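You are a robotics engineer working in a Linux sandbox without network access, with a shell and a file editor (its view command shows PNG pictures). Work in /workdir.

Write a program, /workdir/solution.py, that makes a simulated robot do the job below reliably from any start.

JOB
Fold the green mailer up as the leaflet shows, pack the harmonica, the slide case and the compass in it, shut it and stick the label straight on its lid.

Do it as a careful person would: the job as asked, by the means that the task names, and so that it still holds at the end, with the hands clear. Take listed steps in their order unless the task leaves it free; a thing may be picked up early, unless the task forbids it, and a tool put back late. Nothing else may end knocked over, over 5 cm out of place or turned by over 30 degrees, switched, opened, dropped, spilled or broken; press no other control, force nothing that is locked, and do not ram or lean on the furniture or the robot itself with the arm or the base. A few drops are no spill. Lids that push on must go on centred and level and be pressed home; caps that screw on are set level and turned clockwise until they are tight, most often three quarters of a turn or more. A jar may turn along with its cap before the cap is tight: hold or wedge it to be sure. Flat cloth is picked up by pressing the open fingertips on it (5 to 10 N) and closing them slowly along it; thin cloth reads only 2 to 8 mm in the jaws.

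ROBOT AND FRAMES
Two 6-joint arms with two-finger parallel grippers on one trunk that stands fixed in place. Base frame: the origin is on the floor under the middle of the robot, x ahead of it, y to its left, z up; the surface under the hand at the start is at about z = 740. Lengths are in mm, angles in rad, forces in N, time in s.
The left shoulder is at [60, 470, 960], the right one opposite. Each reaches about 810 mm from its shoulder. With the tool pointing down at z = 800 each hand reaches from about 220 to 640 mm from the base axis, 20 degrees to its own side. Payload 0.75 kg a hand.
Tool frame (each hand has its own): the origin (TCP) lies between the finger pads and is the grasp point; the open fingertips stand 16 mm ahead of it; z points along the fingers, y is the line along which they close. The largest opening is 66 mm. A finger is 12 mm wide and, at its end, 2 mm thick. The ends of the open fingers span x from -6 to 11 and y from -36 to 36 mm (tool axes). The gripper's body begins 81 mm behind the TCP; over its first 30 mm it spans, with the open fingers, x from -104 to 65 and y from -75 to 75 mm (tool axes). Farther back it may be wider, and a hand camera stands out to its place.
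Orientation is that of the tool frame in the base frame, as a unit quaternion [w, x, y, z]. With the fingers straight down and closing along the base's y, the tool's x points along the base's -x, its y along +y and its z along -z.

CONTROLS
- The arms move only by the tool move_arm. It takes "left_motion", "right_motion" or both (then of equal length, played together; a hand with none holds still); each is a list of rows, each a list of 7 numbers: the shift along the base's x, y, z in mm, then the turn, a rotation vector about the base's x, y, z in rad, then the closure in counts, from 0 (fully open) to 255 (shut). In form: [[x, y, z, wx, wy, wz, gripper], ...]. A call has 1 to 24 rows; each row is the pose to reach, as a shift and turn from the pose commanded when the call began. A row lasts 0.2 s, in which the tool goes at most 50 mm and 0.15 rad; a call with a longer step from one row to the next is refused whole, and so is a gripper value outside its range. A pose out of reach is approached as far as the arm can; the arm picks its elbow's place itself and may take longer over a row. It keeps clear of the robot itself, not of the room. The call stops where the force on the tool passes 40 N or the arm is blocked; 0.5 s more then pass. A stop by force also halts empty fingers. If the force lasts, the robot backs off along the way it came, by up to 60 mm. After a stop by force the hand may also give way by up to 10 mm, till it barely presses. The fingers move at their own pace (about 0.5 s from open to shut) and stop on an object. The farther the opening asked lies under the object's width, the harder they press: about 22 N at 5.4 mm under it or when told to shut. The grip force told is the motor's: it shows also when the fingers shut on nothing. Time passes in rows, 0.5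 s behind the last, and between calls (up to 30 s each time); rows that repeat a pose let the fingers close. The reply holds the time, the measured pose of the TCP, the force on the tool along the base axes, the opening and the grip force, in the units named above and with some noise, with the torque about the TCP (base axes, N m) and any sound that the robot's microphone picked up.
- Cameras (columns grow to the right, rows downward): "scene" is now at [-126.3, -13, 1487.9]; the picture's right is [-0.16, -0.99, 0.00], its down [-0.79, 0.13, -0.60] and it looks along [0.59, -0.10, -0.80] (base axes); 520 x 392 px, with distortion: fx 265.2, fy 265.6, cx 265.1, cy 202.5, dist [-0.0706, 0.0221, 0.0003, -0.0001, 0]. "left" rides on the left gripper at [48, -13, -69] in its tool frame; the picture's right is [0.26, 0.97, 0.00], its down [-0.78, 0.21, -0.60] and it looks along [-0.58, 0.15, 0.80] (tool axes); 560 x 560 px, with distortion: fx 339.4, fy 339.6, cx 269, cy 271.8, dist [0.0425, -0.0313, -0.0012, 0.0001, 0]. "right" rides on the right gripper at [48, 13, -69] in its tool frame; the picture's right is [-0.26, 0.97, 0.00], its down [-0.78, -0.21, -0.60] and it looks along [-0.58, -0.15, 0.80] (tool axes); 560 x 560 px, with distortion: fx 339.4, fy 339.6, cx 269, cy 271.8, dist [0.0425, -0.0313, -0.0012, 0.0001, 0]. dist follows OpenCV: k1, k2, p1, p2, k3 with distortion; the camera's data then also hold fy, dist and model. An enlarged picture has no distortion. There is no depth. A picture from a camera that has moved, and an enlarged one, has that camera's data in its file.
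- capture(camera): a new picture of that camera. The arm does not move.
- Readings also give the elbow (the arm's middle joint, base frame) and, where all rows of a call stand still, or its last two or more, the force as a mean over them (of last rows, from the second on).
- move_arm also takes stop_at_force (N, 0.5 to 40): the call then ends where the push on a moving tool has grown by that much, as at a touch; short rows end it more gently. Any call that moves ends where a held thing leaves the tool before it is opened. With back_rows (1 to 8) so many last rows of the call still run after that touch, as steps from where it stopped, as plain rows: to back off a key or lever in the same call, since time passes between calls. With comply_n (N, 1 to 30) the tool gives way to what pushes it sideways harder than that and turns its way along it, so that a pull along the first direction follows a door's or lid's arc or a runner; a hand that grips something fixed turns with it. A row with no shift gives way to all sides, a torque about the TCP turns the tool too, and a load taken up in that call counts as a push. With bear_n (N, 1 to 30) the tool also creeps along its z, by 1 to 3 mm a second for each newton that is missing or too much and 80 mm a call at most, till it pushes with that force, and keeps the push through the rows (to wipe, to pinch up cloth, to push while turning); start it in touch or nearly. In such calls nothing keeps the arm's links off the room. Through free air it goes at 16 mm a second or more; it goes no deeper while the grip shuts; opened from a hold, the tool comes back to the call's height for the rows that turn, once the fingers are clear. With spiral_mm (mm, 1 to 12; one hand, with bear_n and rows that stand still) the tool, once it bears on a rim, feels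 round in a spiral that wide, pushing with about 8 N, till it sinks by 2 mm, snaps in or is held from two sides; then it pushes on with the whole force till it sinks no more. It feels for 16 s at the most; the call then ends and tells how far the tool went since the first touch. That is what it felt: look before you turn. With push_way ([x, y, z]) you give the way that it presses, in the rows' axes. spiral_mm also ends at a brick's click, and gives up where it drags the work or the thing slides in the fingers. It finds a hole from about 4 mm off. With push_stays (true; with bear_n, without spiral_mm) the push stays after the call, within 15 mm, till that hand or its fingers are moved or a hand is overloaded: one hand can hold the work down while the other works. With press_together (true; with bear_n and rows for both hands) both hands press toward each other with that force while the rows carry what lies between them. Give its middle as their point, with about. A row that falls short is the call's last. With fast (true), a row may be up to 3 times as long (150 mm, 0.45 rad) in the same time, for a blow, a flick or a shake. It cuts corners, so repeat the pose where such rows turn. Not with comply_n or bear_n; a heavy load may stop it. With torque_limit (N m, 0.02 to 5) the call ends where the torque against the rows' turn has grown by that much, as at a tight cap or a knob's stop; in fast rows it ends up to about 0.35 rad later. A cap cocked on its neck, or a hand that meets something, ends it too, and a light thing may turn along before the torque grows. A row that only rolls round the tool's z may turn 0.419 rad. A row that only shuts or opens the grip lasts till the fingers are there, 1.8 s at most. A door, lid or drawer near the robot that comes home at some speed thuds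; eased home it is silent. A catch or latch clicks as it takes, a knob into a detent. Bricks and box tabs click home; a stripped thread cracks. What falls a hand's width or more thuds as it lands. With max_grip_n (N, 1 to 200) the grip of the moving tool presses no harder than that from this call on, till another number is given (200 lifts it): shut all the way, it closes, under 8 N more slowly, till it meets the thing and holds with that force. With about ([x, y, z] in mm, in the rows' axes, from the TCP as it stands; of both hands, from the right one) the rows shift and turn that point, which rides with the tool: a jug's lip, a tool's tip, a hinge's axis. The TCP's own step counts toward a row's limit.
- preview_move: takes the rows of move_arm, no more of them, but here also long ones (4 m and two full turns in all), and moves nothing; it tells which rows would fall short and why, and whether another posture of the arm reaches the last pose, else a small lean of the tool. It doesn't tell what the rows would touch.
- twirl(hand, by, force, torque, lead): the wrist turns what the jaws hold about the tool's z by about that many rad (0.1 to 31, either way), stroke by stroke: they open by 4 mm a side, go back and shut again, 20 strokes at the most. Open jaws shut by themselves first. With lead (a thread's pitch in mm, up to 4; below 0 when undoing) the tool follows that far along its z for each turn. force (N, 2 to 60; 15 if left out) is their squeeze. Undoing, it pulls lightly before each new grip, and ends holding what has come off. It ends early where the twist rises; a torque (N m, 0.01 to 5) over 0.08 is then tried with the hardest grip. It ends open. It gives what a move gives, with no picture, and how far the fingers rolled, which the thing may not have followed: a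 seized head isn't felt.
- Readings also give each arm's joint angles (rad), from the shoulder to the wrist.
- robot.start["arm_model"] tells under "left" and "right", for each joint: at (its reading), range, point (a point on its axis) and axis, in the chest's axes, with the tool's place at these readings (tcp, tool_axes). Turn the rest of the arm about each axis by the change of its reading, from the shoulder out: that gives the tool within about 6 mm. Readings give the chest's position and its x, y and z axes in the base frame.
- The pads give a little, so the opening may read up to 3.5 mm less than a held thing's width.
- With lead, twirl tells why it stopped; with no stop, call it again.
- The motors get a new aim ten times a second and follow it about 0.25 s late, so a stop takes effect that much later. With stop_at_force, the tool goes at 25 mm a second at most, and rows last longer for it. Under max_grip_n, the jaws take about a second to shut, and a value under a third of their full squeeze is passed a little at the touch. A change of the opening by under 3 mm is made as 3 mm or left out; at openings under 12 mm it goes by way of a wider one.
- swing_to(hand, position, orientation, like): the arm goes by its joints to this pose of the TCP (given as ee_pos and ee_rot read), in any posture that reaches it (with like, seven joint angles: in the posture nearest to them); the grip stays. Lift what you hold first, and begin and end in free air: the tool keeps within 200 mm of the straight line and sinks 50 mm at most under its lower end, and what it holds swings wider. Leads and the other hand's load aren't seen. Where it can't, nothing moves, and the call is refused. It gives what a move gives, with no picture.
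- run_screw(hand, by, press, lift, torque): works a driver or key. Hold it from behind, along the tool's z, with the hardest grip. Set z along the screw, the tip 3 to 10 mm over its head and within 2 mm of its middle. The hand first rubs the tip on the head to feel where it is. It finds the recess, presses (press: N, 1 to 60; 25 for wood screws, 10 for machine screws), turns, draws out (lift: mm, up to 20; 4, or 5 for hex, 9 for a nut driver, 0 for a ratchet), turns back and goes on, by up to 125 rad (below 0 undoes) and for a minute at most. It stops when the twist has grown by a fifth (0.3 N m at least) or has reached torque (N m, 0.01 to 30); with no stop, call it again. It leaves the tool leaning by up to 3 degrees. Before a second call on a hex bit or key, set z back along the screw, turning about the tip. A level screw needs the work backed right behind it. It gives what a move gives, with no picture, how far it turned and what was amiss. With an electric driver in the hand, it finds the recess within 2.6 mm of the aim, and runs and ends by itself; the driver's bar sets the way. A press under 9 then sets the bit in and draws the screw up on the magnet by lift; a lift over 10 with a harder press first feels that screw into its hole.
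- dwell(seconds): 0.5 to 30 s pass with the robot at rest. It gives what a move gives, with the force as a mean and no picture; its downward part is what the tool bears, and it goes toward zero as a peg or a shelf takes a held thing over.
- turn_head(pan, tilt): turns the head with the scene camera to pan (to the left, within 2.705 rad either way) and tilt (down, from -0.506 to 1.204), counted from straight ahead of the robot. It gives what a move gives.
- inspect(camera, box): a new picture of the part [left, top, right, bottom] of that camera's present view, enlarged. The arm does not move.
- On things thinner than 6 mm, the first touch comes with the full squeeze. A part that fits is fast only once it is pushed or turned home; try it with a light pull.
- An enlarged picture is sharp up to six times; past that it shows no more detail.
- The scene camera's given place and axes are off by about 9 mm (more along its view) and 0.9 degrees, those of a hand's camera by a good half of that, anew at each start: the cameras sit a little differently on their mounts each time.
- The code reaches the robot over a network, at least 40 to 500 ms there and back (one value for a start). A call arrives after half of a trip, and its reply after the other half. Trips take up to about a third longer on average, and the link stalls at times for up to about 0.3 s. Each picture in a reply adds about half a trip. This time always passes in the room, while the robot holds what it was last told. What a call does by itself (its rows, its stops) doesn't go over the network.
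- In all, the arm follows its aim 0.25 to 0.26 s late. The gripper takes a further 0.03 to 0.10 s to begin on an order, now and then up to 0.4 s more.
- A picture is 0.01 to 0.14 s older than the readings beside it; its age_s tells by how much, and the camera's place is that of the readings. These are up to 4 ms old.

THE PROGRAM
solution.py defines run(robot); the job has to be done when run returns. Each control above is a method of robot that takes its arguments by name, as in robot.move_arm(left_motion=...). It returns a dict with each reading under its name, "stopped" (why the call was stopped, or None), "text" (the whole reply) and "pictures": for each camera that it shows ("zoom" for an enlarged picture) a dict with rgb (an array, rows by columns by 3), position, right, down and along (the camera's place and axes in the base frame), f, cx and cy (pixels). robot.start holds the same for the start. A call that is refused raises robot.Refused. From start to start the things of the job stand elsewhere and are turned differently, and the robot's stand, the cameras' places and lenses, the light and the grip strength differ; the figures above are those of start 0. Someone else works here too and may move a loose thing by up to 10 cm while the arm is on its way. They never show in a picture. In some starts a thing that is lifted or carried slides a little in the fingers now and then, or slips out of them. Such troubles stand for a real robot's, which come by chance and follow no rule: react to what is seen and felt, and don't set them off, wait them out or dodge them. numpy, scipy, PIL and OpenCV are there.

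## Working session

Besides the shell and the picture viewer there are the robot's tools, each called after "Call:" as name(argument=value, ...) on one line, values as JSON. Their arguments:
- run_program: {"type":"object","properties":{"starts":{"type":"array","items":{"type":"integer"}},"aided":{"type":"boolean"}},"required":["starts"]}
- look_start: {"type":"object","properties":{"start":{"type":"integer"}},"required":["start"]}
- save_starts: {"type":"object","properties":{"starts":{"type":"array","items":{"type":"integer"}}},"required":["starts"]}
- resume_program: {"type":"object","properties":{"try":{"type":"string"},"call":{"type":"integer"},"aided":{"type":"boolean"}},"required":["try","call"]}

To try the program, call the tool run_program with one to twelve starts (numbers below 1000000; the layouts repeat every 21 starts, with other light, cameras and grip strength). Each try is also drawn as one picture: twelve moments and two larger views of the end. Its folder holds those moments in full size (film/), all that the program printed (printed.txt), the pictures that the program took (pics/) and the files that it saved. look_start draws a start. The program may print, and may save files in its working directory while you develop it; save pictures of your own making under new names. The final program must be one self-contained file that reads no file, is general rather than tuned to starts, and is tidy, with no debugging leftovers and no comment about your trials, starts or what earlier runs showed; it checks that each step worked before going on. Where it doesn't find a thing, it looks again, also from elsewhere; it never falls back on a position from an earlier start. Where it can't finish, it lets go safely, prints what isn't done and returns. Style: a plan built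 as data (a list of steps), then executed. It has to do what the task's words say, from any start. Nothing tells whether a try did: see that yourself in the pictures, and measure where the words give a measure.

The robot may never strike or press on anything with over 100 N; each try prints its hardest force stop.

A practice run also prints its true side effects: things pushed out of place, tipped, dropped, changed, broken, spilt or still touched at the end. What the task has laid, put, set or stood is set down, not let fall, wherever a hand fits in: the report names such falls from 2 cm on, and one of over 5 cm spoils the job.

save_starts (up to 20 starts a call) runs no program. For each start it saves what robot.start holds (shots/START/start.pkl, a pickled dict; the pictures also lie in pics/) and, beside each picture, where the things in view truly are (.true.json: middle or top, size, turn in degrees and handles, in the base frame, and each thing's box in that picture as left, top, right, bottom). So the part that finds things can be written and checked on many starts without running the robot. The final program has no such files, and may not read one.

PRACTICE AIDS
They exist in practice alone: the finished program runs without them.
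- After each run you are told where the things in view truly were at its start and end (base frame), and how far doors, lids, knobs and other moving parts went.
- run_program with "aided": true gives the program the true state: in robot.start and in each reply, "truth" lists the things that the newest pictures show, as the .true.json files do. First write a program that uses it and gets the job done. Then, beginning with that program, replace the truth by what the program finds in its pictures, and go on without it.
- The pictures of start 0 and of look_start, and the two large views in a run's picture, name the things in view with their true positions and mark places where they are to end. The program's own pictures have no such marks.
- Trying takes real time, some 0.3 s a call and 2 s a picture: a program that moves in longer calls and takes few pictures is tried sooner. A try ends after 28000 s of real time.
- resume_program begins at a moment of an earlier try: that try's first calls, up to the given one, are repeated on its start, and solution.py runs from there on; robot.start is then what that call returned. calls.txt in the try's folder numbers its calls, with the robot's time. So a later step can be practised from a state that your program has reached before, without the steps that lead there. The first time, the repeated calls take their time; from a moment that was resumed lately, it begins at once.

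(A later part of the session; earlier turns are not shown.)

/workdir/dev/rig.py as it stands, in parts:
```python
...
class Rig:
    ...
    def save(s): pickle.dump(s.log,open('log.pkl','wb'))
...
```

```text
truly, at the start (base frame, mm): green mailer middle [315.0, 78.0, 741.0], turned -51.0 degrees; harmonica middle [491.0, -302.0, 757.0], turned -5.0 degrees; green mailer inside top [318.0, 81.0, 743.0], turned -51.0 degrees; slide case middle [449.0, -468.0, 756.0], turned -4.0 degrees; compass middle [500.0, -389.0, 756.0], turned -28.0 degrees; label middle [339.0, 392.0, 815.0], turned -100.0 degrees; green mailer back wall middle [382.0, 132.0, 741.0], turned to -0.0 degrees (shut 90.0, open 0.0); green mailer front wall middle [248.0, 25.0, 741.0], turned to 0.0 degrees (shut 90.0, open 0.0); green mailer right outer wall middle [394.0, -21.0, 741.0], turned to -0.0 degrees (shut 90.0, open 0.0); green mailer left outer wall middle [235.0, 178.0, 741.0], turned to -0.0 degrees (shut 90.0, open 0.0); green mailer right back ear middle [455.0, 37.0, 741.0], turned to 0.0 degrees (shut 90.0, open 0.0); green mailer left back ear middle [306.0, 224.0, 741.0], turned to 0.0 degrees (shut 90.0, open 0.0); green mailer lid middle [447.0, 184.0, 741.0], turned to -0.0 degrees (shut 90.0, open 0.0); green mailer right wall top middle [415.0, -46.0, 741.0], turned to 0.0 degrees (shut 90.0, open 0.0); green mailer left wall top middle [215.0, 203.0, 741.0], turned to 0.0 degrees (shut 90.0, open 0.0); green mailer right front ear middle [324.0, -68.0, 741.0], turned to -0.0 degrees (shut 90.0, open 0.0)
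truly, at the end (base frame, mm): green mailer middle [394.0, -2.0, 741.0], turned -92.0 degrees; label middle [394.0, -19.0, 799.0], turned -92.0 degrees; label feeder middle [383.0, 384.0, 777.0], turned -100.0 degrees; keepsake board middle [478.0, -386.0, 744.0], turned -8.0 degrees; green mailer right wall top middle [390.0, -97.0, 799.0], turned to 93.7 degrees (shut 90.0, open 0.0); green mailer left wall top middle [397.0, 93.0, 800.0], turned to 80.2 degrees (shut 90.0, open 0.0); green mailer left front ear middle [365.0, 94.0, 769.0], turned to 89.5 degrees (shut 90.0, open 0.0); green mailer right outer wall middle [390.0, -100.0, 771.0], turned to 89.5 degrees (shut 90.0, open 0.0); green mailer left outer wall middle [397.0, 96.0, 771.0], turned to 89.6 degrees (shut 90.0, open 0.0); green mailer right inner wall middle [391.0, -93.0, 771.0], turned to 85.6 degrees (shut 90.0, open 0.0); green mailer right lid wing middle [391.0, -87.0, 776.0], turned to 94.6 degrees (shut 90.0, open 0.0); green mailer left inner wall middle [397.0, 89.0, 772.0], turned to 99.0 degrees (shut 90.0, open 0.0); green mailer left lid wing middle [397.0, 83.0, 776.0], turned to 96.1 degrees (shut 90.0, open 0.0)
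truly, parts that move: green mailer back wall turns from 90 (shut) to 0 (open) degrees: -0 at the start, -0 to 138.2 on the way, 91 at the end; green mailer front wall turns from 90 (shut) to 0 (open) degrees: 0 at the start, 0 to 144.6 on the way, 89.4 at the end; green mailer right outer wall turns from 90 (shut) to 0 (open) degrees: -0 at the start, -0 to 92 on the way, 89.5 at the end; green mailer left outer wall turns from 90 (shut) to 0 (open) degrees: -0 at the start, -0 to 90.5 on the way, 89.6 at the end; green mailer right back ear turns from 90 (shut) to 0 (open) degrees: 0 at the start, -3.9 to 150.8 on the way, 89.5 at the end; green mailer left back ear turns from 90 (shut) to 0 (open) degrees: 0 at the start, -1.2 to 152.9 on the way, 89.5 at the end; green mailer lid turns from 90 (shut) to 0 (open) degrees: -0 at the start, -3.9 to 91.5 on the way, 91.4 at the end; green mailer right wall top turns from 90 (shut) to 0 (open) degrees: 0 at the start, 0 to 99.1 on the way, 93.7 at the end
The mailer is folded, packed, shut and labelled.

start 125: the program ran to its end; ended at 1214 s after 678 calls; force stops 0; side effects: none; picture: runs/130_start125/film.png
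truly, at the start (base frame, mm): green mailer middle [307.0, -31.0, 741.0], turned -61.0 degrees; harmonica middle [403.0, -475.0, 757.0], turned 124.0 degrees; green mailer inside top [310.0, -29.0, 743.0], turned -61.0 degrees; slide case middle [559.0, -404.0, 756.0], turned 125.0 degrees; compass middle [466.0, -414.0, 756.0], turned 101.0 degrees; label middle [357.0, 308.0, 815.0], turned -78.0 degrees; keepsake board middle [476.0, -431.0, 744.0], turned 121.0 degrees; green mailer left outer wall middle [244.0, 80.0, 741.0], turned to -0.0 degrees (shut 90.0, open 0.0); green mailer left back ear middle [321.0, 115.0, 741.0], turned to 0.0 degrees (shut 90.0, open 0.0); green mailer back wall middle [381.0, 11.0, 741.0], turned to -0.0 degrees (shut 90.0, open 0.0); green mailer left wall top middle [228.0, 109.0, 741.0], turned to 0.0 degrees (shut 90.0, open 0.0); green mailer right inner wall middle [400.0, -198.0, 741.0], turned to 0.0 degrees (shut 90.0, open 0.0); green mailer left front ear middle [175.0, 33.0, 741.0], turned to -0.0 degrees (shut 90.0, open 0.0); green mailer front wall middle [232.0, -73.0, 741.0], turned to 0.0 degrees (shut 90.0, open 0.0); green mailer left inner wall middle [213.0, 136.0, 741.0], turned to 0.0 degrees (shut 90.0, open 0.0); green mailer right wall top middle [385.0, -170.0, 741.0], turned to 0.0 degrees (shut 90.0, open 0.0)
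truly, at the end (base frame, mm): label middle [394.0, -16.0, 799.0], turned -88.0 degrees; label feeder middle [401.0, 317.0, 777.0], turned -78.0 degrees; keepsake board middle [476.0, -431.0, 744.0], turned 121.0 degrees; green mailer left wall top middle [390.0, 96.0, 800.0], turned to 80.2 degrees (shut 90.0, open 0.0); green mailer right wall top middle [396.0, -95.0, 799.0], turned to 93.2 degrees (shut 90.0, open 0.0); green mailer left front ear middle [358.0, 94.0, 769.0], turned to 89.5 degrees (shut 90.0, open 0.0); green mailer left outer wall middle [390.0, 99.0, 771.0], turned to 89.6 degrees (shut 90.0, open 0.0); green mailer right outer wall middle [396.0, -98.0, 771.0], turned to 89.5 degrees (shut 90.0, open 0.0); green mailer left inner wall middle [390.0, 92.0, 772.0], turned to 99.0 degrees (shut 90.0, open 0.0); green mailer left lid wing middle [391.0, 86.0, 776.0], turned to 93.4 degrees (shut 90.0, open 0.0); green mailer right inner wall middle [396.0, -91.0, 771.0], turned to 86.1 degrees (shut 90.0, open 0.0); green mailer right lid wing middle [396.0, -85.0, 776.0], turned to 93.6 degrees (shut 90.0, open 0.0)
truly, parts that move: green mailer left outer wall turns from 90 (shut) to 0 (open) degrees: -0 at the start, -0 to 90.4 on the way, 89.6 at the end; green mailer left back ear turns from 90 (shut) to 0 (open) degrees: 0 at the start, -1.2 to 150.8 on the way, 89.5 at the end; green mailer back wall turns from 90 (shut) to 0 (open) degrees: -0 at the start, -0 to 138.3 on the way, 91 at the end; green mailer left wall top turns from 90 (shut) to 0 (open) degrees: 0 at the start, -0.1 to 98.2 on the way, 80.2 at the end; green mailer right inner wall turns from 90 (shut) to 0 (open) degrees: 0 at the start, 0 to 108.8 on the way, 86.1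 at the end; green mailer left front ear turns from 90 (shut) to 0 (open) degrees: -0 at the start, -16.9 to 151.3 on the way, 89.5 at the end; green mailer front wall turns from 90 (shut) to 0 (open) degrees: 0 at the start, 0 to 142.4 on the way, 89.4 at the end; green mailer left inner wall turns from 90 (shut) to 0 (open) degrees: 0 at the start, -0.1 to 106.8 on the way, 99 at the end
Trouble while trying to pack the compass: the compass was moved
The mailer is folded, packed, shut and labelled.

start 126: the program ran to its end; ended at 1402 s after 764 calls; force stops 0; side effects: none; picture: runs/130_start126/film.png
truly, at the start (base frame, mm): green mailer middle [363.0, -69.0, 741.0], turned -113.0 degrees; harmonica middle [482.0, -531.0, 757.0], turned -179.0 degrees; green mailer inside top [367.0, -71.0, 743.0], turned -113.0 degrees; slide case middle [508.0, -362.0, 756.0], turned -178.0 degrees; compass middle [465.0, -445.0, 756.0], turned 158.0 degrees; label middle [400.0, 259.0, 815.0], turned -92.0 degrees; green mailer left front ear middle [333.0, 74.0, 741.0], turned to -0.0 degrees (shut 90.0, open 0.0); green mailer left outer wall middle [413.0, 48.0, 741.0], turned to -0.0 degrees (shut 90.0, open 0.0); green mailer front wall middle [285.0, -36.0, 741.0], turned to 0.0 degrees (shut 90.0, open 0.0); green mailer left wall top middle [426.0, 78.0, 741.0], turned to 0.0 degrees (shut 90.0, open 0.0); green mailer left inner wall middle [438.0, 107.0, 741.0], turned to 0.0 degrees (shut 90.0, open 0.0); green mailer left back ear middle [488.0, 8.0, 741.0], turned to 0.0 degrees (shut 90.0, open 0.0); green mailer back wall middle [442.0, -103.0, 741.0], turned to -0.0 degrees (shut 90.0, open 0.0); keepsake board middle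 [485.0, -446.0, 744.0], turned 178.0 degrees; green mailer right inner wall middle [289.0, -246.0, 741.0], turned to 0.0 degrees (shut 90.0, open 0.0); green mailer right wall top middle [301.0, -216.0, 741.0], turned to 0.0 degrees (shut 90.0, open 0.0)
truly, at the end (base frame, mm): label middle [405.0, -14.0, 799.0], turned -89.0 degrees; label feeder middle [445.0, 258.0, 777.0], turned -92.0 degrees; keepsake board middle [485.0, -446.0, 744.0], turned 178.0 degrees; green mailer left wall top middle [398.0, 97.0, 800.0], turned to 80.5 degrees (shut 90.0, open 0.0); green mailer left front ear middle [366.0, 96.0, 769.0], turned to 89.5 degrees (shut 90.0, open 0.0); green mailer right wall top middle [404.0, -93.0, 799.0], turned to 93.5 degrees (shut 90.0, open 0.0); green mailer left outer wall middle [398.0, 101.0, 771.0], turned to 89.6 degrees (shut 90.0, open 0.0); green mailer left inner wall middle [398.0, 94.0, 772.0], turned to 98.7 degrees (shut 90.0, open 0.0); green mailer left lid wing middle [399.0, 88.0, 776.0], turned to 93.6 degrees (shut 90.0, open 0.0); green mailer right outer wall middle [404.0, -96.0, 771.0], turned to 89.5 degrees (shut 90.0, open 0.0); green mailer right inner wall middle [404.0, -89.0, 771.0], turned to 85.7 degrees (shut 90.0, open 0.0); green mailer right lid wing middle [404.0, -84.0, 776.0], turned to 91.3 degrees (shut 90.0, open 0.0)
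truly, parts that move: green mailer left front ear turns from 90 (shut) to 0 (open) degrees: -0 at the start, -14.8 to 151.8 on the way, 89.5 at the end; green mailer left outer wall turns from 90 (shut) to 0 (open) degrees: -0 at the start, -0 to 90.5 on the way, 89.6 at the end; green mailer front wall turns from 90 (shut) to 0 (open) degrees: 0 at the start, 0 to 141.9 on the way, 89.4 at the end; green mailer left wall top turns from 90 (shut) to 0 (open) degrees: 0 at the start, -0.1 to 98.1 on the way, 80.5 at the end; green mailer left inner wall turns from 90 (shut) to 0 (open) degrees: 0 at the start, -0.1 to 106.5 on the way, 98.7 at the end; green mailer left back ear turns from 90 (shut) to 0 (open) degrees: 0 at the start, -1.2 to 153.3 on the way, 89.5 at the end; green mailer back wall turns from 90 (shut) to 0 (open) degrees: -0 at the start, -0 to 138.1 on the way, 90.9 at the end; green mailer right inner wall turns from 90 (shut) to 0 (open) degrees: 0 at the start, 0 to 110.8 on the way, 85.7 at the end
Trouble while trying to pack the harmonica: the harmonica was moved
Trouble while trying to pack the compass: the compass slipped out
The mailer is folded, packed, shut and labelled.

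start 127: the program ran to its end; ended at 1225 s after 672 calls; force stops 0; side effects: none; picture: runs/130_start127/film.png
truly, at the start (base frame, mm): green mailer middle [341.0, -29.0, 741.0], turned -77.0 degrees; harmonica middle [454.0, -462.0, 757.0], turned -168.0 degrees; green mailer inside top [345.0, -28.0, 743.0], turned -77.0 degrees; slide case middle [447.0, -291.0, 756.0], turned -167.0 degrees; compass middle [421.0, -381.0, 756.0], turned 169.0 degrees; label middle [363.0, 381.0, 815.0], turned -98.0 degrees; keepsake board middle [441.0, -378.0, 744.0], turned -171.0 degrees; green mailer right inner wall middle [386.0, -215.0, 741.0], turned to 0.0 degrees (shut 90.0, open 0.0); green mailer right wall top middle [378.0, -184.0, 741.0], turned to 0.0 degrees (shut 90.0, open 0.0); green mailer left front ear middle [231.0, 68.0, 741.0], turned to -0.0 degrees (shut 90.0, open 0.0); green mailer left outer wall middle [311.0, 95.0, 741.0], turned to -0.0 degrees (shut 90.0, open 0.0); green mailer front wall middle [258.0, -48.0, 741.0], turned to 0.0 degrees (shut 90.0, open 0.0); green mailer left wall top middle [304.0, 127.0, 741.0], turned to 0.0 degrees (shut 90.0, open 0.0); green mailer right outer wall middle [371.0, -153.0, 741.0], turned to -0.0 degrees (shut 90.0, open 0.0); green mailer left back ear middle [395.0, 107.0, 741.0], turned to 0.0 degrees (shut 90.0, open 0.0); green mailer back wall middle [424.0, -9.0, 741.0], turned to -0.0 degrees (shut 90.0, open 0.0)
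truly, at the end (base frame, mm): label middle [404.0, 10.0, 799.0], turned -85.0 degrees; label feeder middle [407.0, 375.0, 777.0], turned -98.0 degrees; keepsake board middle [441.0, -378.0, 744.0], turned -171.0 degrees; green mailer left wall top middle [389.0, 120.0, 800.0], turned to 80.9 degrees (shut 90.0, open 0.0); green mailer left front ear middle [357.0, 116.0, 769.0], turned to 89.5 degrees (shut 90.0, open 0.0); green mailer left outer wall middle [388.0, 123.0, 771.0], turned to 89.6 degrees (shut 90.0, open 0.0); green mailer left inner wall middle [389.0, 116.0, 772.0], turned to 98.3 degrees (shut 90.0, open 0.0); green mailer left lid wing middle [390.0, 109.0, 776.0], turned to 96.6 degrees (shut 90.0, open 0.0); green mailer right wall top middle [408.0, -69.0, 799.0], turned to 93.1 degrees (shut 90.0, open 0.0); green mailer right outer wall middle [409.0, -73.0, 771.0], turned to 89.5 degrees (shut 90.0, open 0.0)
truly, parts that move: green mailer right inner wall turns from 90 (shut) to 0 (open) degrees: 0 at the start, -0.1 to 107.5 on the way, 86.2 at the end; green mailer right wall top turns from 90 (shut) to 0 (open) degrees: 0 at the start, 0 to 98.2 on the way, 93.1 at the end; green mailer left front ear turns from 90 (shut) to 0 (open) degrees: -0 at the start, -19.6 to 151.1 on the way, 89.5 at the end; green mailer left outer wall turns from 90 (shut) to 0 (open) degrees: -0 at the start, -0 to 90.5 on the way, 89.6 at the end; green mailer front wall turns from 90 (shut) to 0 (open) degrees: 0 at the start, 0 to 143.4 on the way, 89.4 at the end; green mailer left wall top turns from 90 (shut) to 0 (open) degrees: 0 at the start, 0 to 98.3 on the way, 80.9 at the end; green mailer right outer wall turns from 90 (shut) to 0 (open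) degrees: -0 at the start, -0 to 93.3 on the way, 89.5 at the end; green mailer left back ear turns from 90 (shut) to 0 (open) degrees: 0 at the start, -1.2 to 153.6 on the way, 89.5 at the end
The mailer is folded, packed, shut and labelled.

start 128: the program ran to its end; ended at 1189 s after 687 calls; force stops 0; side effects: none; picture: runs/130_start128/film.png
truly, at the start (base frame, mm): green mailer middle [337.0, -54.0, 741.0], turned -115.0 degrees; harmonica middle [458.0, -453.0, 757.0], turned -136.0 degrees; green mailer inside top [340.0, -55.0, 743.0], turned -115.0 degrees; slide case middle [362.0, -311.0, 756.0], turned -135.0 degrees; compass middle [387.0, -401.0, 756.0], turned -159.0 degrees; label middle [402.0, 387.0, 815.0], turned -112.0 degrees; green mailer front wall middle [260.0, -18.0, 741.0], turned to 0.0 degrees (shut 90.0, open 0.0); green mailer left front ear middle [311.0, 90.0, 741.0], turned to -0.0 degrees (shut 90.0, open 0.0); green mailer left outer wall middle [391.0, 62.0, 741.0], turned to -0.0 degrees (shut 90.0, open 0.0); green mailer right front ear middle [210.0, -126.0, 741.0], turned to -0.0 degrees (shut 90.0, open 0.0); green mailer back wall middle [414.0, -90.0, 741.0], turned to -0.0 degrees (shut 90.0, open 0.0); green mailer left wall top middle [405.0, 91.0, 741.0], turned to 0.0 degrees (shut 90.0, open 0.0); green mailer right outer wall middle [283.0, -169.0, 741.0], turned to -0.0 degrees (shut 90.0, open 0.0); green mailer left back ear middle [464.0, 19.0, 741.0], turned to 0.0 degrees (shut 90.0, open 0.0); green mailer left inner wall middle [418.0, 120.0, 741.0], turned to 0.0 degrees (shut 90.0, open 0.0); green mailer right wall top middle [269.0, -199.0, 741.0], turned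 to 0.0 degrees (shut 90.0, open 0.0)
truly, at the end (base frame, mm): label middle [399.0, -14.0, 799.0], turned -89.0 degrees; label feeder middle [444.0, 370.0, 777.0], turned -112.0 degrees; keepsake board middle [402.0, -388.0, 744.0], turned -139.0 degrees; green mailer left wall top middle [390.0, 96.0, 800.0], turned to 79.7 degrees (shut 90.0, open 0.0); green mailer right wall top middle [395.0, -94.0, 799.0], turned to 94.2 degrees (shut 90.0, open 0.0); green mailer left front ear middle [358.0, 95.0, 769.0], turned to 89.5 degrees (shut 90.0, open 0.0); green mailer left outer wall middle [390.0, 99.0, 771.0], turned to 89.6 degrees (shut 90.0, open 0.0); green mailer left inner wall middle [390.0, 92.0, 772.0], turned to 99.5 degrees (shut 90.0, open 0.0); green mailer left lid wing middle [391.0, 86.0, 776.0], turned to 96.0 degrees (shut 90.0, open 0.0); green mailer right inner wall middle [395.0, -91.0, 771.0], turned to 85.1 degrees (shut 90.0, open 0.0); green mailer right lid wing middle [395.0, -85.0, 776.0], turned to 93.0 degrees (shut 90.0, open 0.0)
truly, parts that move: green mailer front wall turns from 90 (shut) to 0 (open) degrees: 0 at the start, 0 to 142.2 on the way, 89.4 at the end; green mailer left front ear turns from 90 (shut) to 0 (open) degrees: -0 at the start, -16.1 to 149.9 on the way, 89.5 at the end; green mailer left outer wall turns from 90 (shut) to 0 (open) degrees: -0 at the start, -0 to 90.5 on the way, 89.6 at the end; green mailer right front ear turns from 90 (shut) to 0 (open) degrees: -0 at the start, -16.1 to 147.3 on the way, 89.5 at the end; green mailer back wall turns from 90 (shut) to 0 (open) degrees: -0 at the start, -0 to 138.3 on the way, 90.9 at the end; green mailer left wall top turns from 90 (shut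) to 0 (open) degrees: 0 at the start, 0 to 98.9 on the way, 79.7 at the end; green mailer right outer wall turns from 90 (shut) to 0 (open) degrees: -0 at the start, -0 to 93.7 on the way, 89.5 at the end; green mailer left back ear turns from 90 (shut) to 0 (open) degrees: 0 at the start, -1.2 to 156 on the way, 89.5 at the end
Trouble while trying to pack the harmonica: stopped (right hand): the held thing left the tool; the commanded pose is now the measured one
The mailer is folded, packed, shut and labelled.

start 129: the program ran to its end; ended at 1267 s after 756 calls; force stops 0; side effects: none; picture: runs/130_start129/film.png
truly, at the start (base frame, mm): green mailer middle [341.0, -36.0, 741.0], turned -76.0 degrees; harmonica middle [459.0, -432.0, 757.0], turned 110.0 degrees; green mailer inside top [345.0, -35.0, 743.0], turned -76.0 degrees; slide case middle [628.0, -401.0, 756.0], turned 111.0 degrees; compass middle [535.0, -388.0, 756.0], turned 87.0 degrees; label middle [419.0, 265.0, 815.0], turned -90.0 degrees; green mailer back wall middle [424.0, -15.0, 741.0], turned to -0.0 degrees (shut 90.0, open 0.0); green mailer left outer wall middle [310.0, 87.0, 741.0], turned to -0.0 degrees (shut 90.0, open 0.0); green mailer left back ear middle [393.0, 100.0, 741.0], turned to 0.0 degrees (shut 90.0, open 0.0); green mailer front wall middle [258.0, -57.0, 741.0], turned to 0.0 degrees (shut 90.0, open 0.0); green mailer left wall top middle [302.0, 119.0, 741.0], turned to 0.0 degrees (shut 90.0, open 0.0); green mailer left front ear middle [230.0, 59.0, 741.0], turned to -0.0 degrees (shut 90.0, open 0.0); green mailer lid middle [505.0, 5.0, 741.0], turned to -0.0 degrees (shut 90.0, open 0.0); green mailer left inner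 wall middle [294.0, 150.0, 741.0], turned to 0.0 degrees (shut 90.0, open 0.0); green mailer right outer wall middle [372.0, -160.0, 741.0], turned to -0.0 degrees (shut 90.0, open 0.0); green mailer left lid wing middle [480.0, 110.0, 741.0], turned to 0.0 degrees (shut 90.0, open 0.0)
truly, at the end (base frame, mm): label middle [398.0, -9.0, 799.0], turned -87.0 degrees; label feeder middle [464.0, 265.0, 777.0], turned -90.0 degrees; keepsake board middle [541.0, -407.0, 744.0], turned 107.0 degrees; green mailer left wall top middle [393.0, 104.0, 800.0], turned to 80.8 degrees (shut 90.0, open 0.0); green mailer left front ear middle [361.0, 102.0, 769.0], turned to 89.5 degrees (shut 90.0, open 0.0); green mailer left outer wall middle [393.0, 107.0, 771.0], turned to 89.6 degrees (shut 90.0, open 0.0); green mailer right wall top middle [404.0, -86.0, 799.0], turned to 93.4 degrees (shut 90.0, open 0.0); green mailer left inner wall middle [393.0, 100.0, 772.0], turned to 98.4 degrees (shut 90.0, open 0.0); green mailer left lid wing middle [394.0, 95.0, 776.0], turned to 92.2 degrees (shut 90.0, open 0.0); green mailer right outer wall middle [404.0, -90.0, 771.0], turned to 89.5 degrees (shut 90.0, open 0.0); green mailer right inner wall middle [403.0, -82.0, 771.0], turned to 85.9 degrees (shut 90.0, open 0.0); green mailer right lid wing middle [404.0, -77.0, 776.0], turned to 91.7 degrees (shut 90.0, open 0.0)
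truly, parts that move: green mailer back wall turns from 90 (shut) to 0 (open) degrees: -0 at the start, -0.1 to 138.1 on the way, 90.9 at the end; green mailer left outer wall turns from 90 (shut) to 0 (open) degrees: -0 at the start, -0 to 90.4 on the way, 89.6 at the end; green mailer left back ear turns from 90 (shut) to 0 (open) degrees: 0 at the start, -1.2 to 146.5 on the way, 89.5 at the end; green mailer front wall turns from 90 (shut) to 0 (open) degrees: 0 at the start, 0 to 142.2 on the way, 89.4 at the end; green mailer left wall top turns from 90 (shut) to 0 (open) degrees: 0 at the start, -0.2 to 98.6 on the way, 80.8 at the end; green mailer left front ear turns from 90 (shut) to 0 (open) degrees: -0 at the start, -16.1 to 152.9 on the way, 89.5 at the end; green mailer lid turns from 90 (shut) to 0 (open) degrees: -0 at the start, -3.7 to 91.5 on the way, 91.5 at the end; green mailer left inner wall turns from 90 (shut) to 0 (open) degrees: 0 at the start, -0.1 to 106.2 on the way, 98.4 at the end
Trouble while trying to lock the right side wall: the front and back walls do not stand upright
Trouble while trying to pack the compass: the compass slipped out
The mailer is folded, packed, shut and labelled.

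start 130: the program ran to its end; ended at 1108 s after 635 calls; force stops 0; side effects: none; picture: runs/130_start130/film.png
truly, at the start (base frame, mm): green mailer middle [333.0, 53.0, 741.0], turned -67.0 degrees; harmonica middle [443.0, -455.0, 757.0], turned 157.0 degrees; green mailer inside top [337.0, 54.0, 743.0], turned -67.0 degrees; slide case middle [535.0, -311.0, 756.0], turned 158.0 degrees; compass middle [462.0, -370.0, 756.0], turned 134.0 degrees; label middle [338.0, 381.0, 815.0], turned -100.0 degrees; green mailer right inner wall middle [407.0, -124.0, 741.0], turned to 0.0 degrees (shut 90.0, open 0.0); green mailer right wall top middle [395.0, -95.0, 741.0], turned to 0.0 degrees (shut 90.0, open 0.0); green mailer right front ear middle [302.0, -90.0, 741.0], turned to -0.0 degrees (shut 90.0, open 0.0); green mailer right outer wall middle [382.0, -65.0, 741.0], turned to -0.0 degrees (shut 90.0, open 0.0); keepsake board middle [480.0, -379.0, 744.0], turned 154.0 degrees; green mailer right back ear middle [457.0, -25.0, 741.0], turned to 0.0 degrees (shut 90.0, open 0.0); green mailer front wall middle [255.0, 20.0, 741.0], turned to 0.0 degrees (shut 90.0, open 0.0); green mailer left front ear middle [210.0, 131.0, 741.0], turned to -0.0 degrees (shut 90.0, open 0.0); green mailer back wall middle [412.0, 86.0, 741.0], turned to -0.0 degrees (shut 90.0, open 0.0); green mailer left outer wall middle [284.0, 171.0, 741.0], turned to -0.0 degrees (shut 90.0, open 0.0)
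truly, at the end (base frame, mm): green mailer middle [398.0, 8.0, 741.0], turned -86.0 degrees; label middle [403.0, -8.0, 799.0], turned -86.0 degrees; label feeder middle [382.0, 373.0, 777.0], turned -100.0 degrees; keepsake board middle [480.0, -379.0, 744.0], turned 154.0 degrees; green mailer left wall top middle [391.0, 103.0, 800.0], turned to 80.8 degrees (shut 90.0, open 0.0); green mailer left front ear middle [360.0, 100.0, 769.0], turned to 89.5 degrees (shut 90.0, open 0.0); green mailer left outer wall middle [391.0, 106.0, 771.0], turned to 89.6 degrees (shut 90.0, open 0.0); green mailer left inner wall middle [392.0, 99.0, 772.0], turned to 98.4 degrees (shut 90.0, open 0.0); green mailer right wall top middle [404.0, -87.0, 799.0], turned to 93.4 degrees (shut 90.0, open 0.0); green mailer left lid wing middle [393.0, 92.0, 776.0], turned to 96.1 degrees (shut 90.0, open 0.0); green mailer right outer wall middle [405.0, -91.0, 771.0], turned to 89.5 degrees (shut 90.0, open 0.0); green mailer right inner wall middle [404.0, -84.0, 771.0], turned to 85.9 degrees (shut 90.0, open 0.0); green mailer right lid wing middle [404.0, -78.0, 776.0], turned to 92.7 degrees (shut 90.0, open 0.0)
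truly, parts that move: green mailer right inner wall turns from 90 (shut) to 0 (open) degrees: 0 at the start, 0 to 107.8 on the way, 85.9 at the end; green mailer right wall top turns from 90 (shut) to 0 (open) degrees: 0 at the start, 0 to 98.1 on the way, 93.4 at the end; green mailer right front ear turns from 90 (shut) to 0 (open) degrees: -0 at the start, -14.9 to 147.8 on the way, 89.5 at the end; green mailer right outer wall turns from 90 (shut) to 0 (open) degrees: -0 at the start, -0 to 93.3 on the way, 89.5 at the end; green mailer right back ear turns from 90 (shut) to 0 (open) degrees: 0 at the start, -5.6 to 151.4 on the way, 89.5 at the end; green mailer front wall turns from 90 (shut) to 0 (open) degrees: 0 at the start, 0 to 142 on the way, 89.4 at the end; green mailer left front ear turns from 90 (shut) to 0 (open) degrees: -0 at the start, -14.9 to 148.7 on the way, 89.5 at the end; green mailer back wall turns from 90 (shut) to 0 (open) degrees: -0 at the start, -0 to 138.3 on the way, 90.9 at the end
The mailer is folded, packed, shut and labelled.

start 131: the program ran to its end; ended at 1454 s after 693 calls; force stops 0; side effects: none; picture: runs/130_start131/film.png
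truly, at the start (base frame, mm): green mailer middle [340.0, -68.0, 741.0], turned -117.0 degrees; harmonica middle [285.0, -373.0, 757.0], turned 53.0 degrees; green mailer inside top [344.0, -70.0, 743.0], turned -117.0 degrees; slide case middle [402.0, -498.0, 756.0], turned 54.0 degrees; compass middle [363.0, -412.0, 756.0], turned 30.0 degrees; label middle [343.0, 278.0, 815.0], turned -92.0 degrees; keepsake board middle [350.0, -428.0, 744.0], turned 50.0 degrees; green mailer front wall middle [265.0, -29.0, 741.0], turned to 0.0 degrees (shut 90.0, open 0.0); green mailer left front ear middle [321.0, 77.0, 741.0], turned to -0.0 degrees (shut 90.0, open 0.0); green mailer left outer wall middle [399.0, 45.0, 741.0], turned to -0.0 degrees (shut 90.0, open 0.0); green mailer left wall top middle [414.0, 74.0, 741.0], turned to 0.0 degrees (shut 90.0, open 0.0); green mailer right front ear middle [210.0, -135.0, 741.0], turned to -0.0 degrees (shut 90.0, open 0.0); green mailer back wall middle [416.0, -108.0, 741.0], turned to -0.0 degrees (shut 90.0, open 0.0); green mailer right outer wall middle [281.0, -181.0, 741.0], turned to -0.0 degrees (shut 90.0, open 0.0); green mailer left inner wall middle [429.0, 102.0, 741.0], turned to 0.0 degrees (shut 90.0, open 0.0); green mailer left back ear middle [470.0, -1.0, 741.0], turned to 0.0 degrees (shut 90.0, open 0.0)
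truly, at the end (base frame, mm): green mailer middle [400.0, 16.0, 741.0], turned -87.0 degrees; label middle [406.0, 1.0, 799.0], turned -86.0 degrees; keepsake board middle [350.0, -428.0, 744.0], turned 50.0 degrees; label feeder middle [388.0, 277.0, 777.0], turned -92.0 degrees; green mailer left wall top middle [394.0, 111.0, 800.0], turned to 79.7 degrees (shut 90.0, open 0.0); green mailer left front ear middle [362.0, 109.0, 769.0], turned to 89.5 degrees (shut 90.0, open 0.0); green mailer left outer wall middle [394.0, 114.0, 771.0], turned to 89.6 degrees (shut 90.0, open 0.0); green mailer left inner wall middle [394.0, 107.0, 772.0], turned to 99.5 degrees (shut 90.0, open 0.0); green mailer right wall top middle [405.0, -79.0, 799.0], turned to 93.1 degrees (shut 90.0, open 0.0); green mailer left lid wing middle [395.0, 100.0, 776.0], turned to 98.2 degrees (shut 90.0, open 0.0); green mailer right outer wall middle [406.0, -82.0, 771.0], turned to 89.5 degrees (shut 90.0, open 0.0); green mailer right inner wall middle [405.0, -75.0, 771.0], turned to 86.2 degrees (shut 90.0, open 0.0); green mailer right lid wing middle [405.0, -69.0, 776.0], turned to 94.2 degrees (shut 90.0, open 0.0)
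truly, parts that move: green mailer front wall turns from 90 (shut) to 0 (open) degrees: 0 at the start, 0 to 144 on the way, 89.4 at the end; green mailer left front ear turns from 90 (shut) to 0 (open) degrees: -0 at the start, -21.5 to 150.6 on the way, 89.5 at the end; green mailer left outer wall turns from 90 (shut) to 0 (open) degrees: -0 at the start, -0 to 90.5 on the way, 89.6 at the end; green mailer left wall top turns from 90 (shut) to 0 (open) degrees: 0 at the start, -0.3 to 98.3 on the way, 79.7 at the end; green mailer right front ear turns from 90 (shut) to 0 (open) degrees: -0 at the start, -21.5 to 147.3 on the way, 89.5 at the end; green mailer back wall turns from 90 (shut) to 0 (open) degrees: -0 at the start, -0 to 138.2 on the way, 90.9 at the end; green mailer right outer wall turns from 90 (shut) to 0 (open) degrees: -0 at the start, -0 to 92.3 on the way, 89.5 at the end; green mailer left inner wall turns from 90 (shut) to 0 (open) degrees: 0 at the start, 0 to 108 on the way, 99.5 at the end
The mailer is folded, packed, shut and labelled.

start 132: the program ran to its end; ended at 1140 s after 659 calls; force stops 0; side effects: none; picture: runs/130_start132/film.png
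truly, at the start (base frame, mm): green mailer middle [281.0, 69.0, 741.0], turned -80.0 degrees; harmonica middle [502.0, -326.0, 757.0], turned -57.0 degrees; green mailer inside top [285.0, 70.0, 743.0], turned -80.0 degrees; slide case middle [346.0, -395.0, 756.0], turned -56.0 degrees; compass middle [439.0, -386.0, 756.0], turned -80.0 degrees; label middle [358.0, 344.0, 815.0], turned -56.0 degrees; green mailer back wall middle [365.0, 85.0, 741.0], turned to -0.0 degrees (shut 90.0, open 0.0); green mailer right back ear middle [385.0, -34.0, 741.0], turned to 0.0 degrees (shut 90.0, open 0.0); green mailer right outer wall middle [304.0, -56.0, 741.0], turned to -0.0 degrees (shut 90.0, open 0.0); green mailer lid middle [448.0, 100.0, 741.0], turned to -0.0 degrees (shut 90.0, open 0.0); green mailer right lid wing middle [468.0, -7.0, 741.0], turned to 0.0 degrees (shut 90.0, open 0.0); green mailer right wall top middle [310.0, -88.0, 741.0], turned to 0.0 degrees (shut 90.0, open 0.0); green mailer front wall middle [197.0, 54.0, 741.0], turned to 0.0 degrees (shut 90.0, open 0.0); green mailer left back ear middle [342.0, 202.0, 741.0], turned to 0.0 degrees (shut 90.0, open 0.0); green mailer right front ear middle [220.0, -64.0, 741.0], turned to -0.0 degrees (shut 90.0, open 0.0); green mailer left outer wall middle [258.0, 195.0, 741.0], turned to -0.0 degrees (shut 90.0, open 0.0)
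truly, at the end (base frame, mm): label middle [396.0, -2.0, 799.0], turned -88.0 degrees; label feeder middle [395.0, 370.0, 777.0], turned -56.0 degrees; keepsake board middle [426.0, -371.0, 744.0], turned -60.0 degrees; green mailer left wall top middle [389.0, 111.0, 800.0], turned to 81.1 degrees (shut 90.0, open 0.0); green mailer left front ear middle [357.0, 110.0, 769.0], turned to 89.5 degrees (shut 90.0, open 0.0); green mailer left outer wall middle [389.0, 115.0, 771.0], turned to 89.6 degrees (shut 90.0, open 0.0); green mailer right wall top middle [397.0, -79.0, 799.0], turned to 93.8 degrees (shut 90.0, open 0.0); green mailer left inner wall middle [389.0, 107.0, 772.0], turned to 98.1 degrees (shut 90.0, open 0.0); green mailer left lid wing middle [390.0, 101.0, 776.0], turned to 96.6 degrees (shut 90.0, open 0.0); green mailer right inner wall middle [397.0, -75.0, 771.0], turned to 85.5 degrees (shut 90.0, open 0.0); green mailer right lid wing middle [397.0, -69.0, 776.0], turned to 93.6 degrees (shut 90.0, open 0.0)
truly, parts that move: green mailer back wall turns from 90 (shut) to 0 (open) degrees: -0 at the start, -0 to 137.6 on the way, 91 at the end; green mailer right back ear turns from 90 (shut) to 0 (open) degrees: 0 at the start, -3.3 to 150.9 on the way, 89.5 at the end; green mailer right outer wall turns from 90 (shut) to 0 (open) degrees: -0 at the start, -0 to 91.3 on the way, 89.5 at the end; green mailer lid turns from 90 (shut) to 0 (open) degrees: -0 at the start, -3.8 to 91.5 on the way, 91.5 at the end; green mailer right lid wing turns from 90 (shut) to 0 (open) degrees: 0 at the start, 0 to 157.1 on the way, 93.6 at the end; green mailer right wall top turns from 90 (shut) to 0 (open) degrees: 0 at the start, 0 to 98.1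 on the way, 93.8 at the end; green mailer front wall turns from 90 (shut) to 0 (open) degrees: 0 at the start, 0 to 144.6 on the way, 89.4 at the end; green mailer left back ear turns from 90 (shut) to 0 (open) degrees: 0 at the start, -1.3 to 153.8 on the way, 89.5 at the end
The mailer is folded, packed, shut and labelled.
```

```bash
cd /workdir && python3 - <<'EOF'
import glob,os
from PIL import Image, ImageDraw
W=Image.new('RGB',(4*420,3*420))
for i,s in enumerate(range(121,133)):
    f=sorted(glob.glob(f'runs/130_start{s}/pics/*_right.png'))[-1]
    im=Image.open(f).convert('RGB').resize((420,420)); ImageDraw.Draw(im).text((5,5),f'{s} {os.path.basename(f)}',fill='red')
    W.paste(im,(i%4*420,i//4*420))
W.save('pics/packed130.png')
W=Image.new('RGB',(4*420,3*340))
for i,s in enumerate(range(121,133)):
    f=sorted(glob.glob(f'runs/130_start{s}/pics/*_zoom.png'))[-2]
    im=Image.open(f).convert('RGB'); im.thumbnail((420,340)); ImageDraw.Draw(im).text((5,5),f'{s} {os.path.basename(f)}',fill='red')
    W.paste(im,(i%4*420,i//4*340))
W.save('pics/end130.png')
EOF
```

```text
(no output)
```

View /workdir/pics/packed130.png

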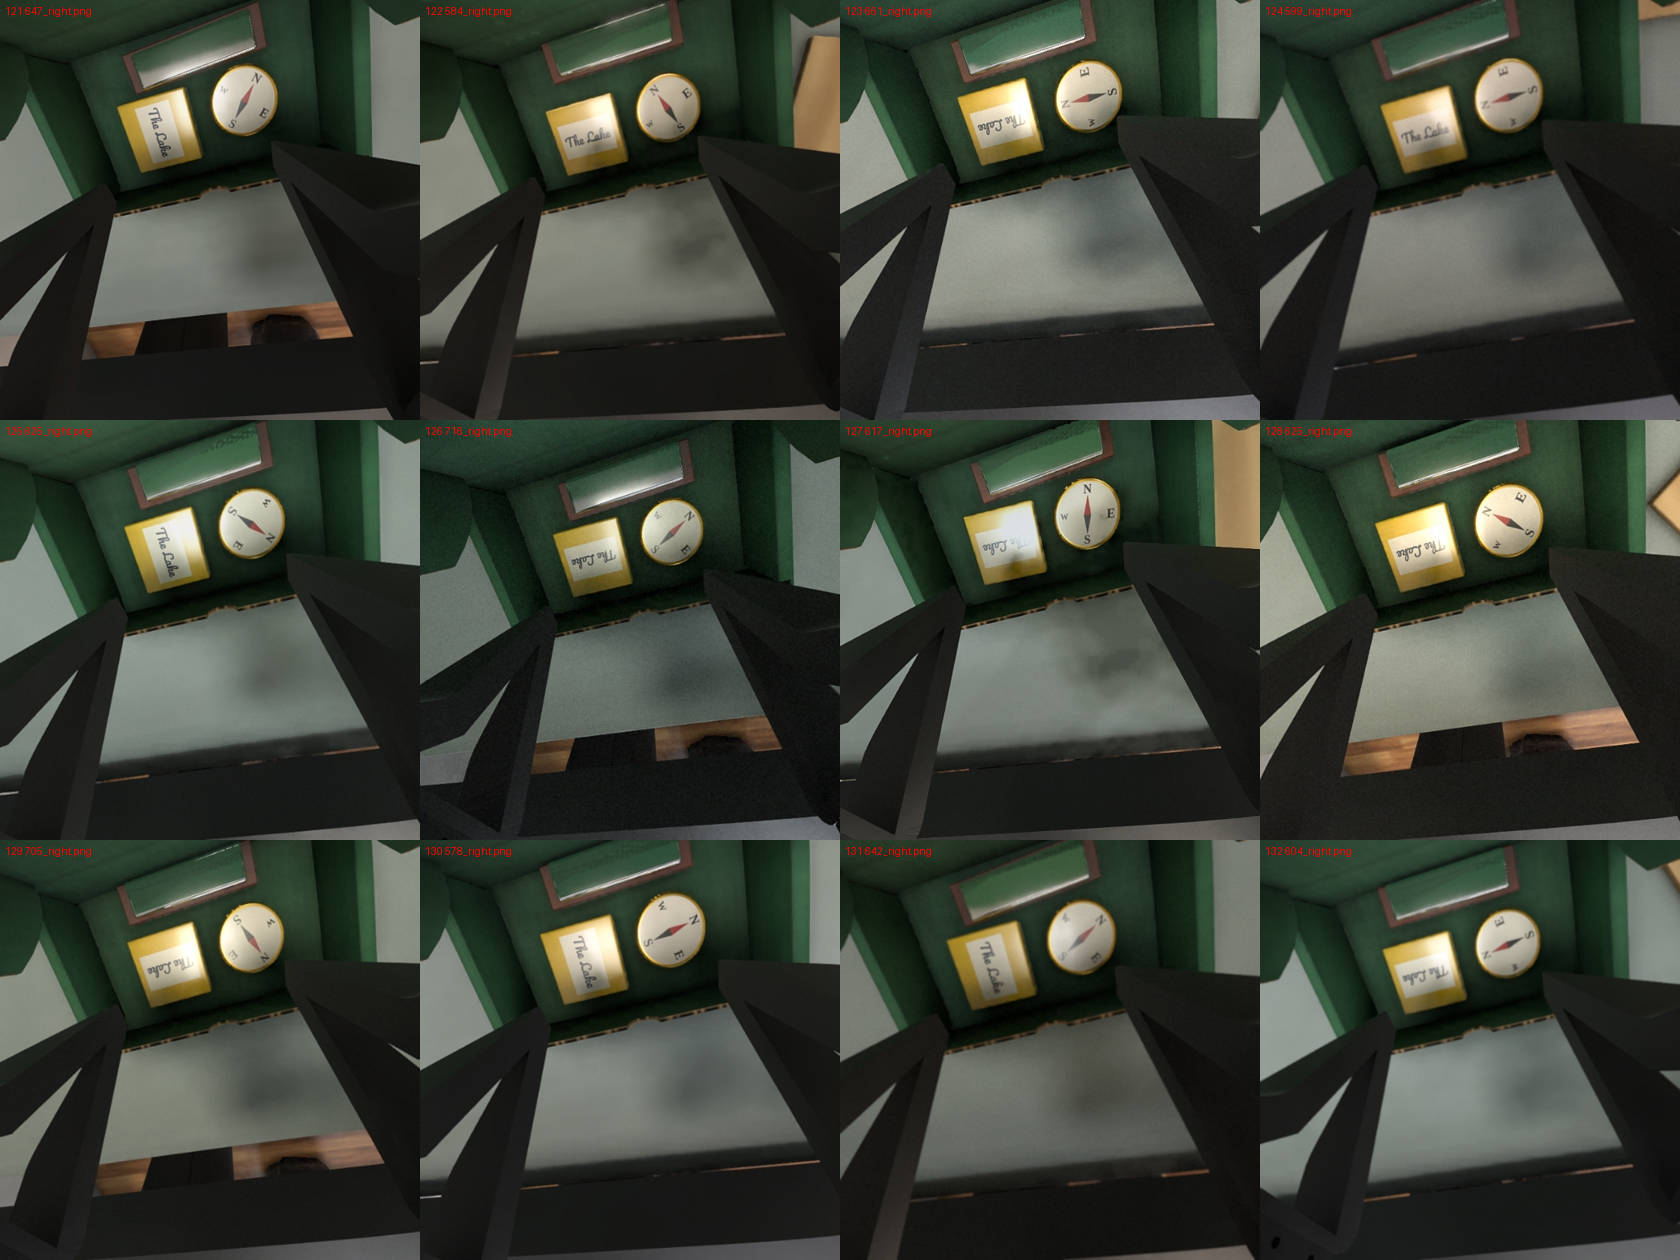

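View /workdir/pics/end130.png

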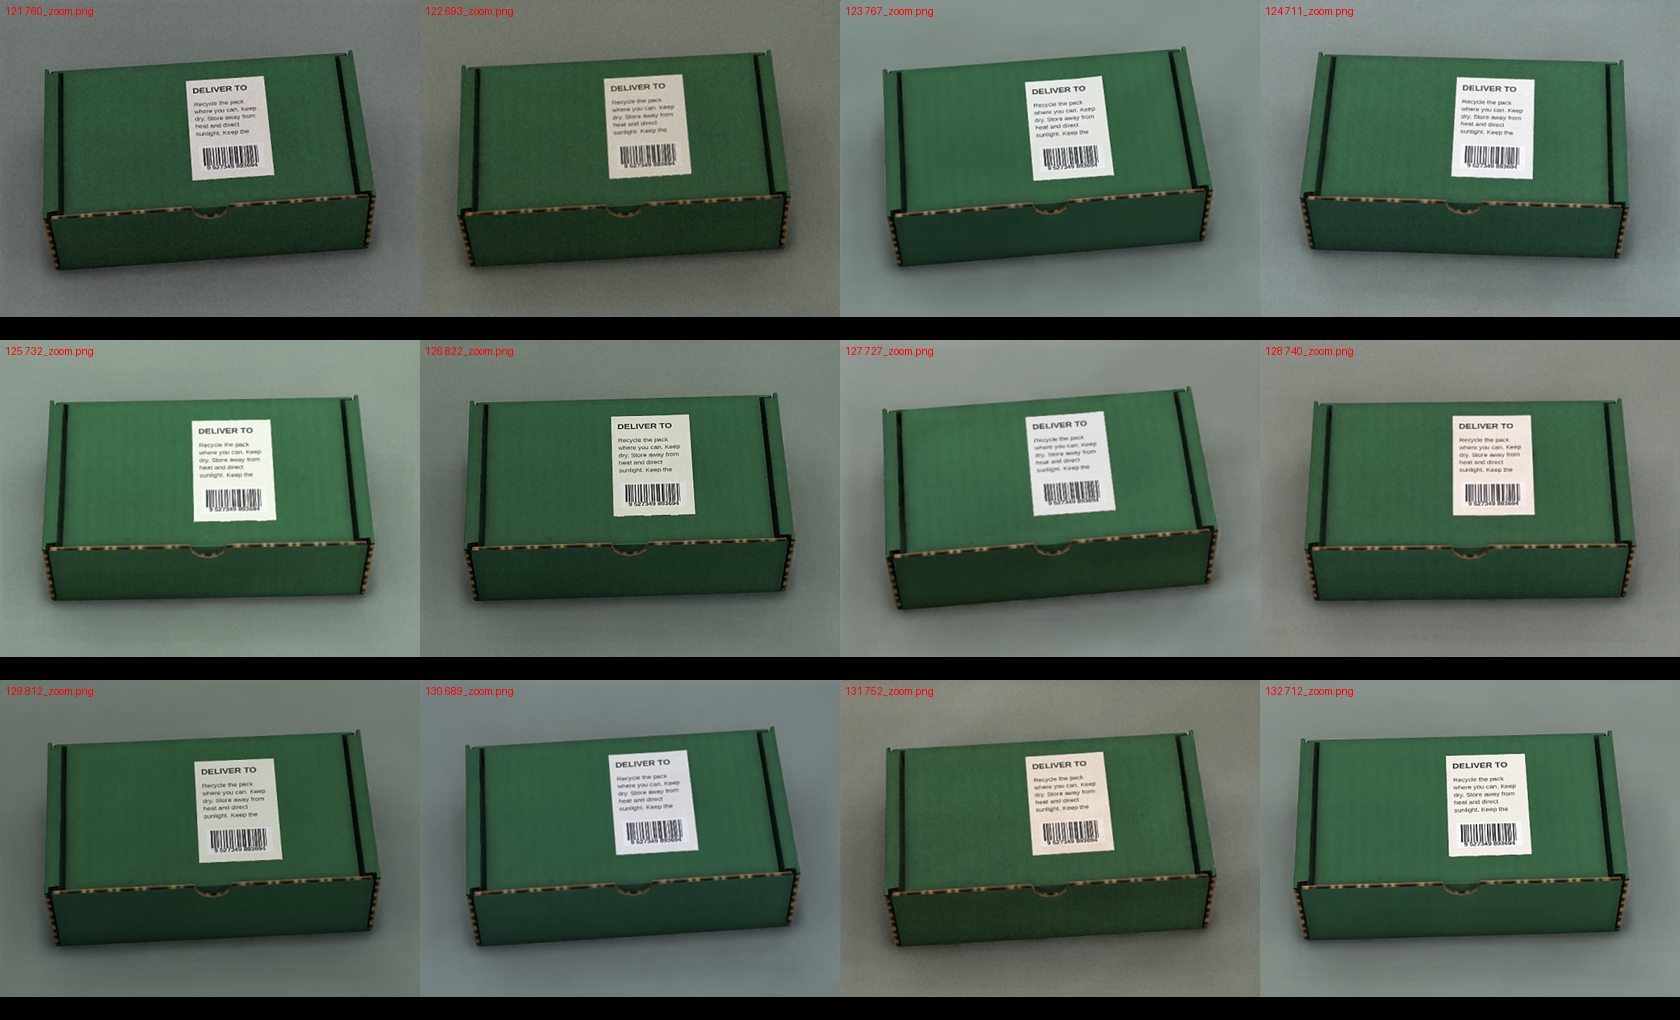

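```bash
cd /workdir && python3 - <<'EOF'
import glob,os
for s in (123,126,128,129):
    fs=sorted(glob.glob(f'runs/130_start{s}/pics/*.png'))
    r=[os.path.basename(f)[:-4] for f in fs if '_right' in f]
    print(s,r[-16:])
EOF
cat dev/mont.py; grep -n -i -E "thud|left the tool|stopped" runs/130_start12[3689]/calls.txt | head
```

```text
123 ['052_right', '057_right', '059_right', '064_right', '070_right', '548_right', '557_right', '569_right', '578_right', '590_right', '600_right', '609_right', '633_right', '641_right', '652_right', '661_right']
126 ['054_right', '057_right', '065_right', '068_right', '594_right', '604_right', '613_right', '624_right', '633_right', '645_right', '653_right', '662_right', '689_right', '699_right', '707_right', '716_right']
128 ['048_right', '053_right', '057_right', '064_right', '067_right', '530_right', '545_right', '555_right', '564_right', '574_right', '582_right', '592_right', '601_right', '609_right', '617_right', '625_right']
129 ['049_right', '054_right', '058_right', '065_right', '070_right', '590_right', '600_right', '613_right', '623_right', '637_right', '646_right', '656_right', '678_right', '688_right', '697_right', '705_right']
"""mont.py cols height RUN first last [kinds] -> pics/a.png : the program's own pictures of an unaided run"""
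import sys,glob,os,cv2,numpy as np
cols,h,run,a,b=int(sys.argv[1]),int(sys.argv[2]),sys.argv[3],int(sys.argv[4]),int(sys.argv[5]); kinds=sys.argv[6:] 
fs=[f for f in sorted(glob.glob(f'/workdir/runs/{run}/pics/*.png')) if a<=int(os.path.basename(f).split('_')[0])<=b and (not kinds or any(k in os.path.basename(f) for k in kinds))]
ims=[]
for f in fs:
    im=cv2.imread(f); s=h/max(im.shape[:2]); im=cv2.resize(im,None,fx=s,fy=s,interpolation=cv2.INTER_AREA)
    t=np.zeros((h,h,3),np.uint8); t[:im.shape[0],:im.shape[1]]=im[:h,:h]
    cv2.putText(t,os.path.basename(f)[:-4],(3,14),0,.45,(0,255,255),1); ims.append(t)
while len(ims)%cols: ims.append(np.zeros((h,h,3),np.uint8))
cv2.imwrite('/workdir/pics/a.png',np.vstack([np.hstack(ims[i:i+cols]) for i in range(0,len(ims),cols)])); print(len(fs))
```

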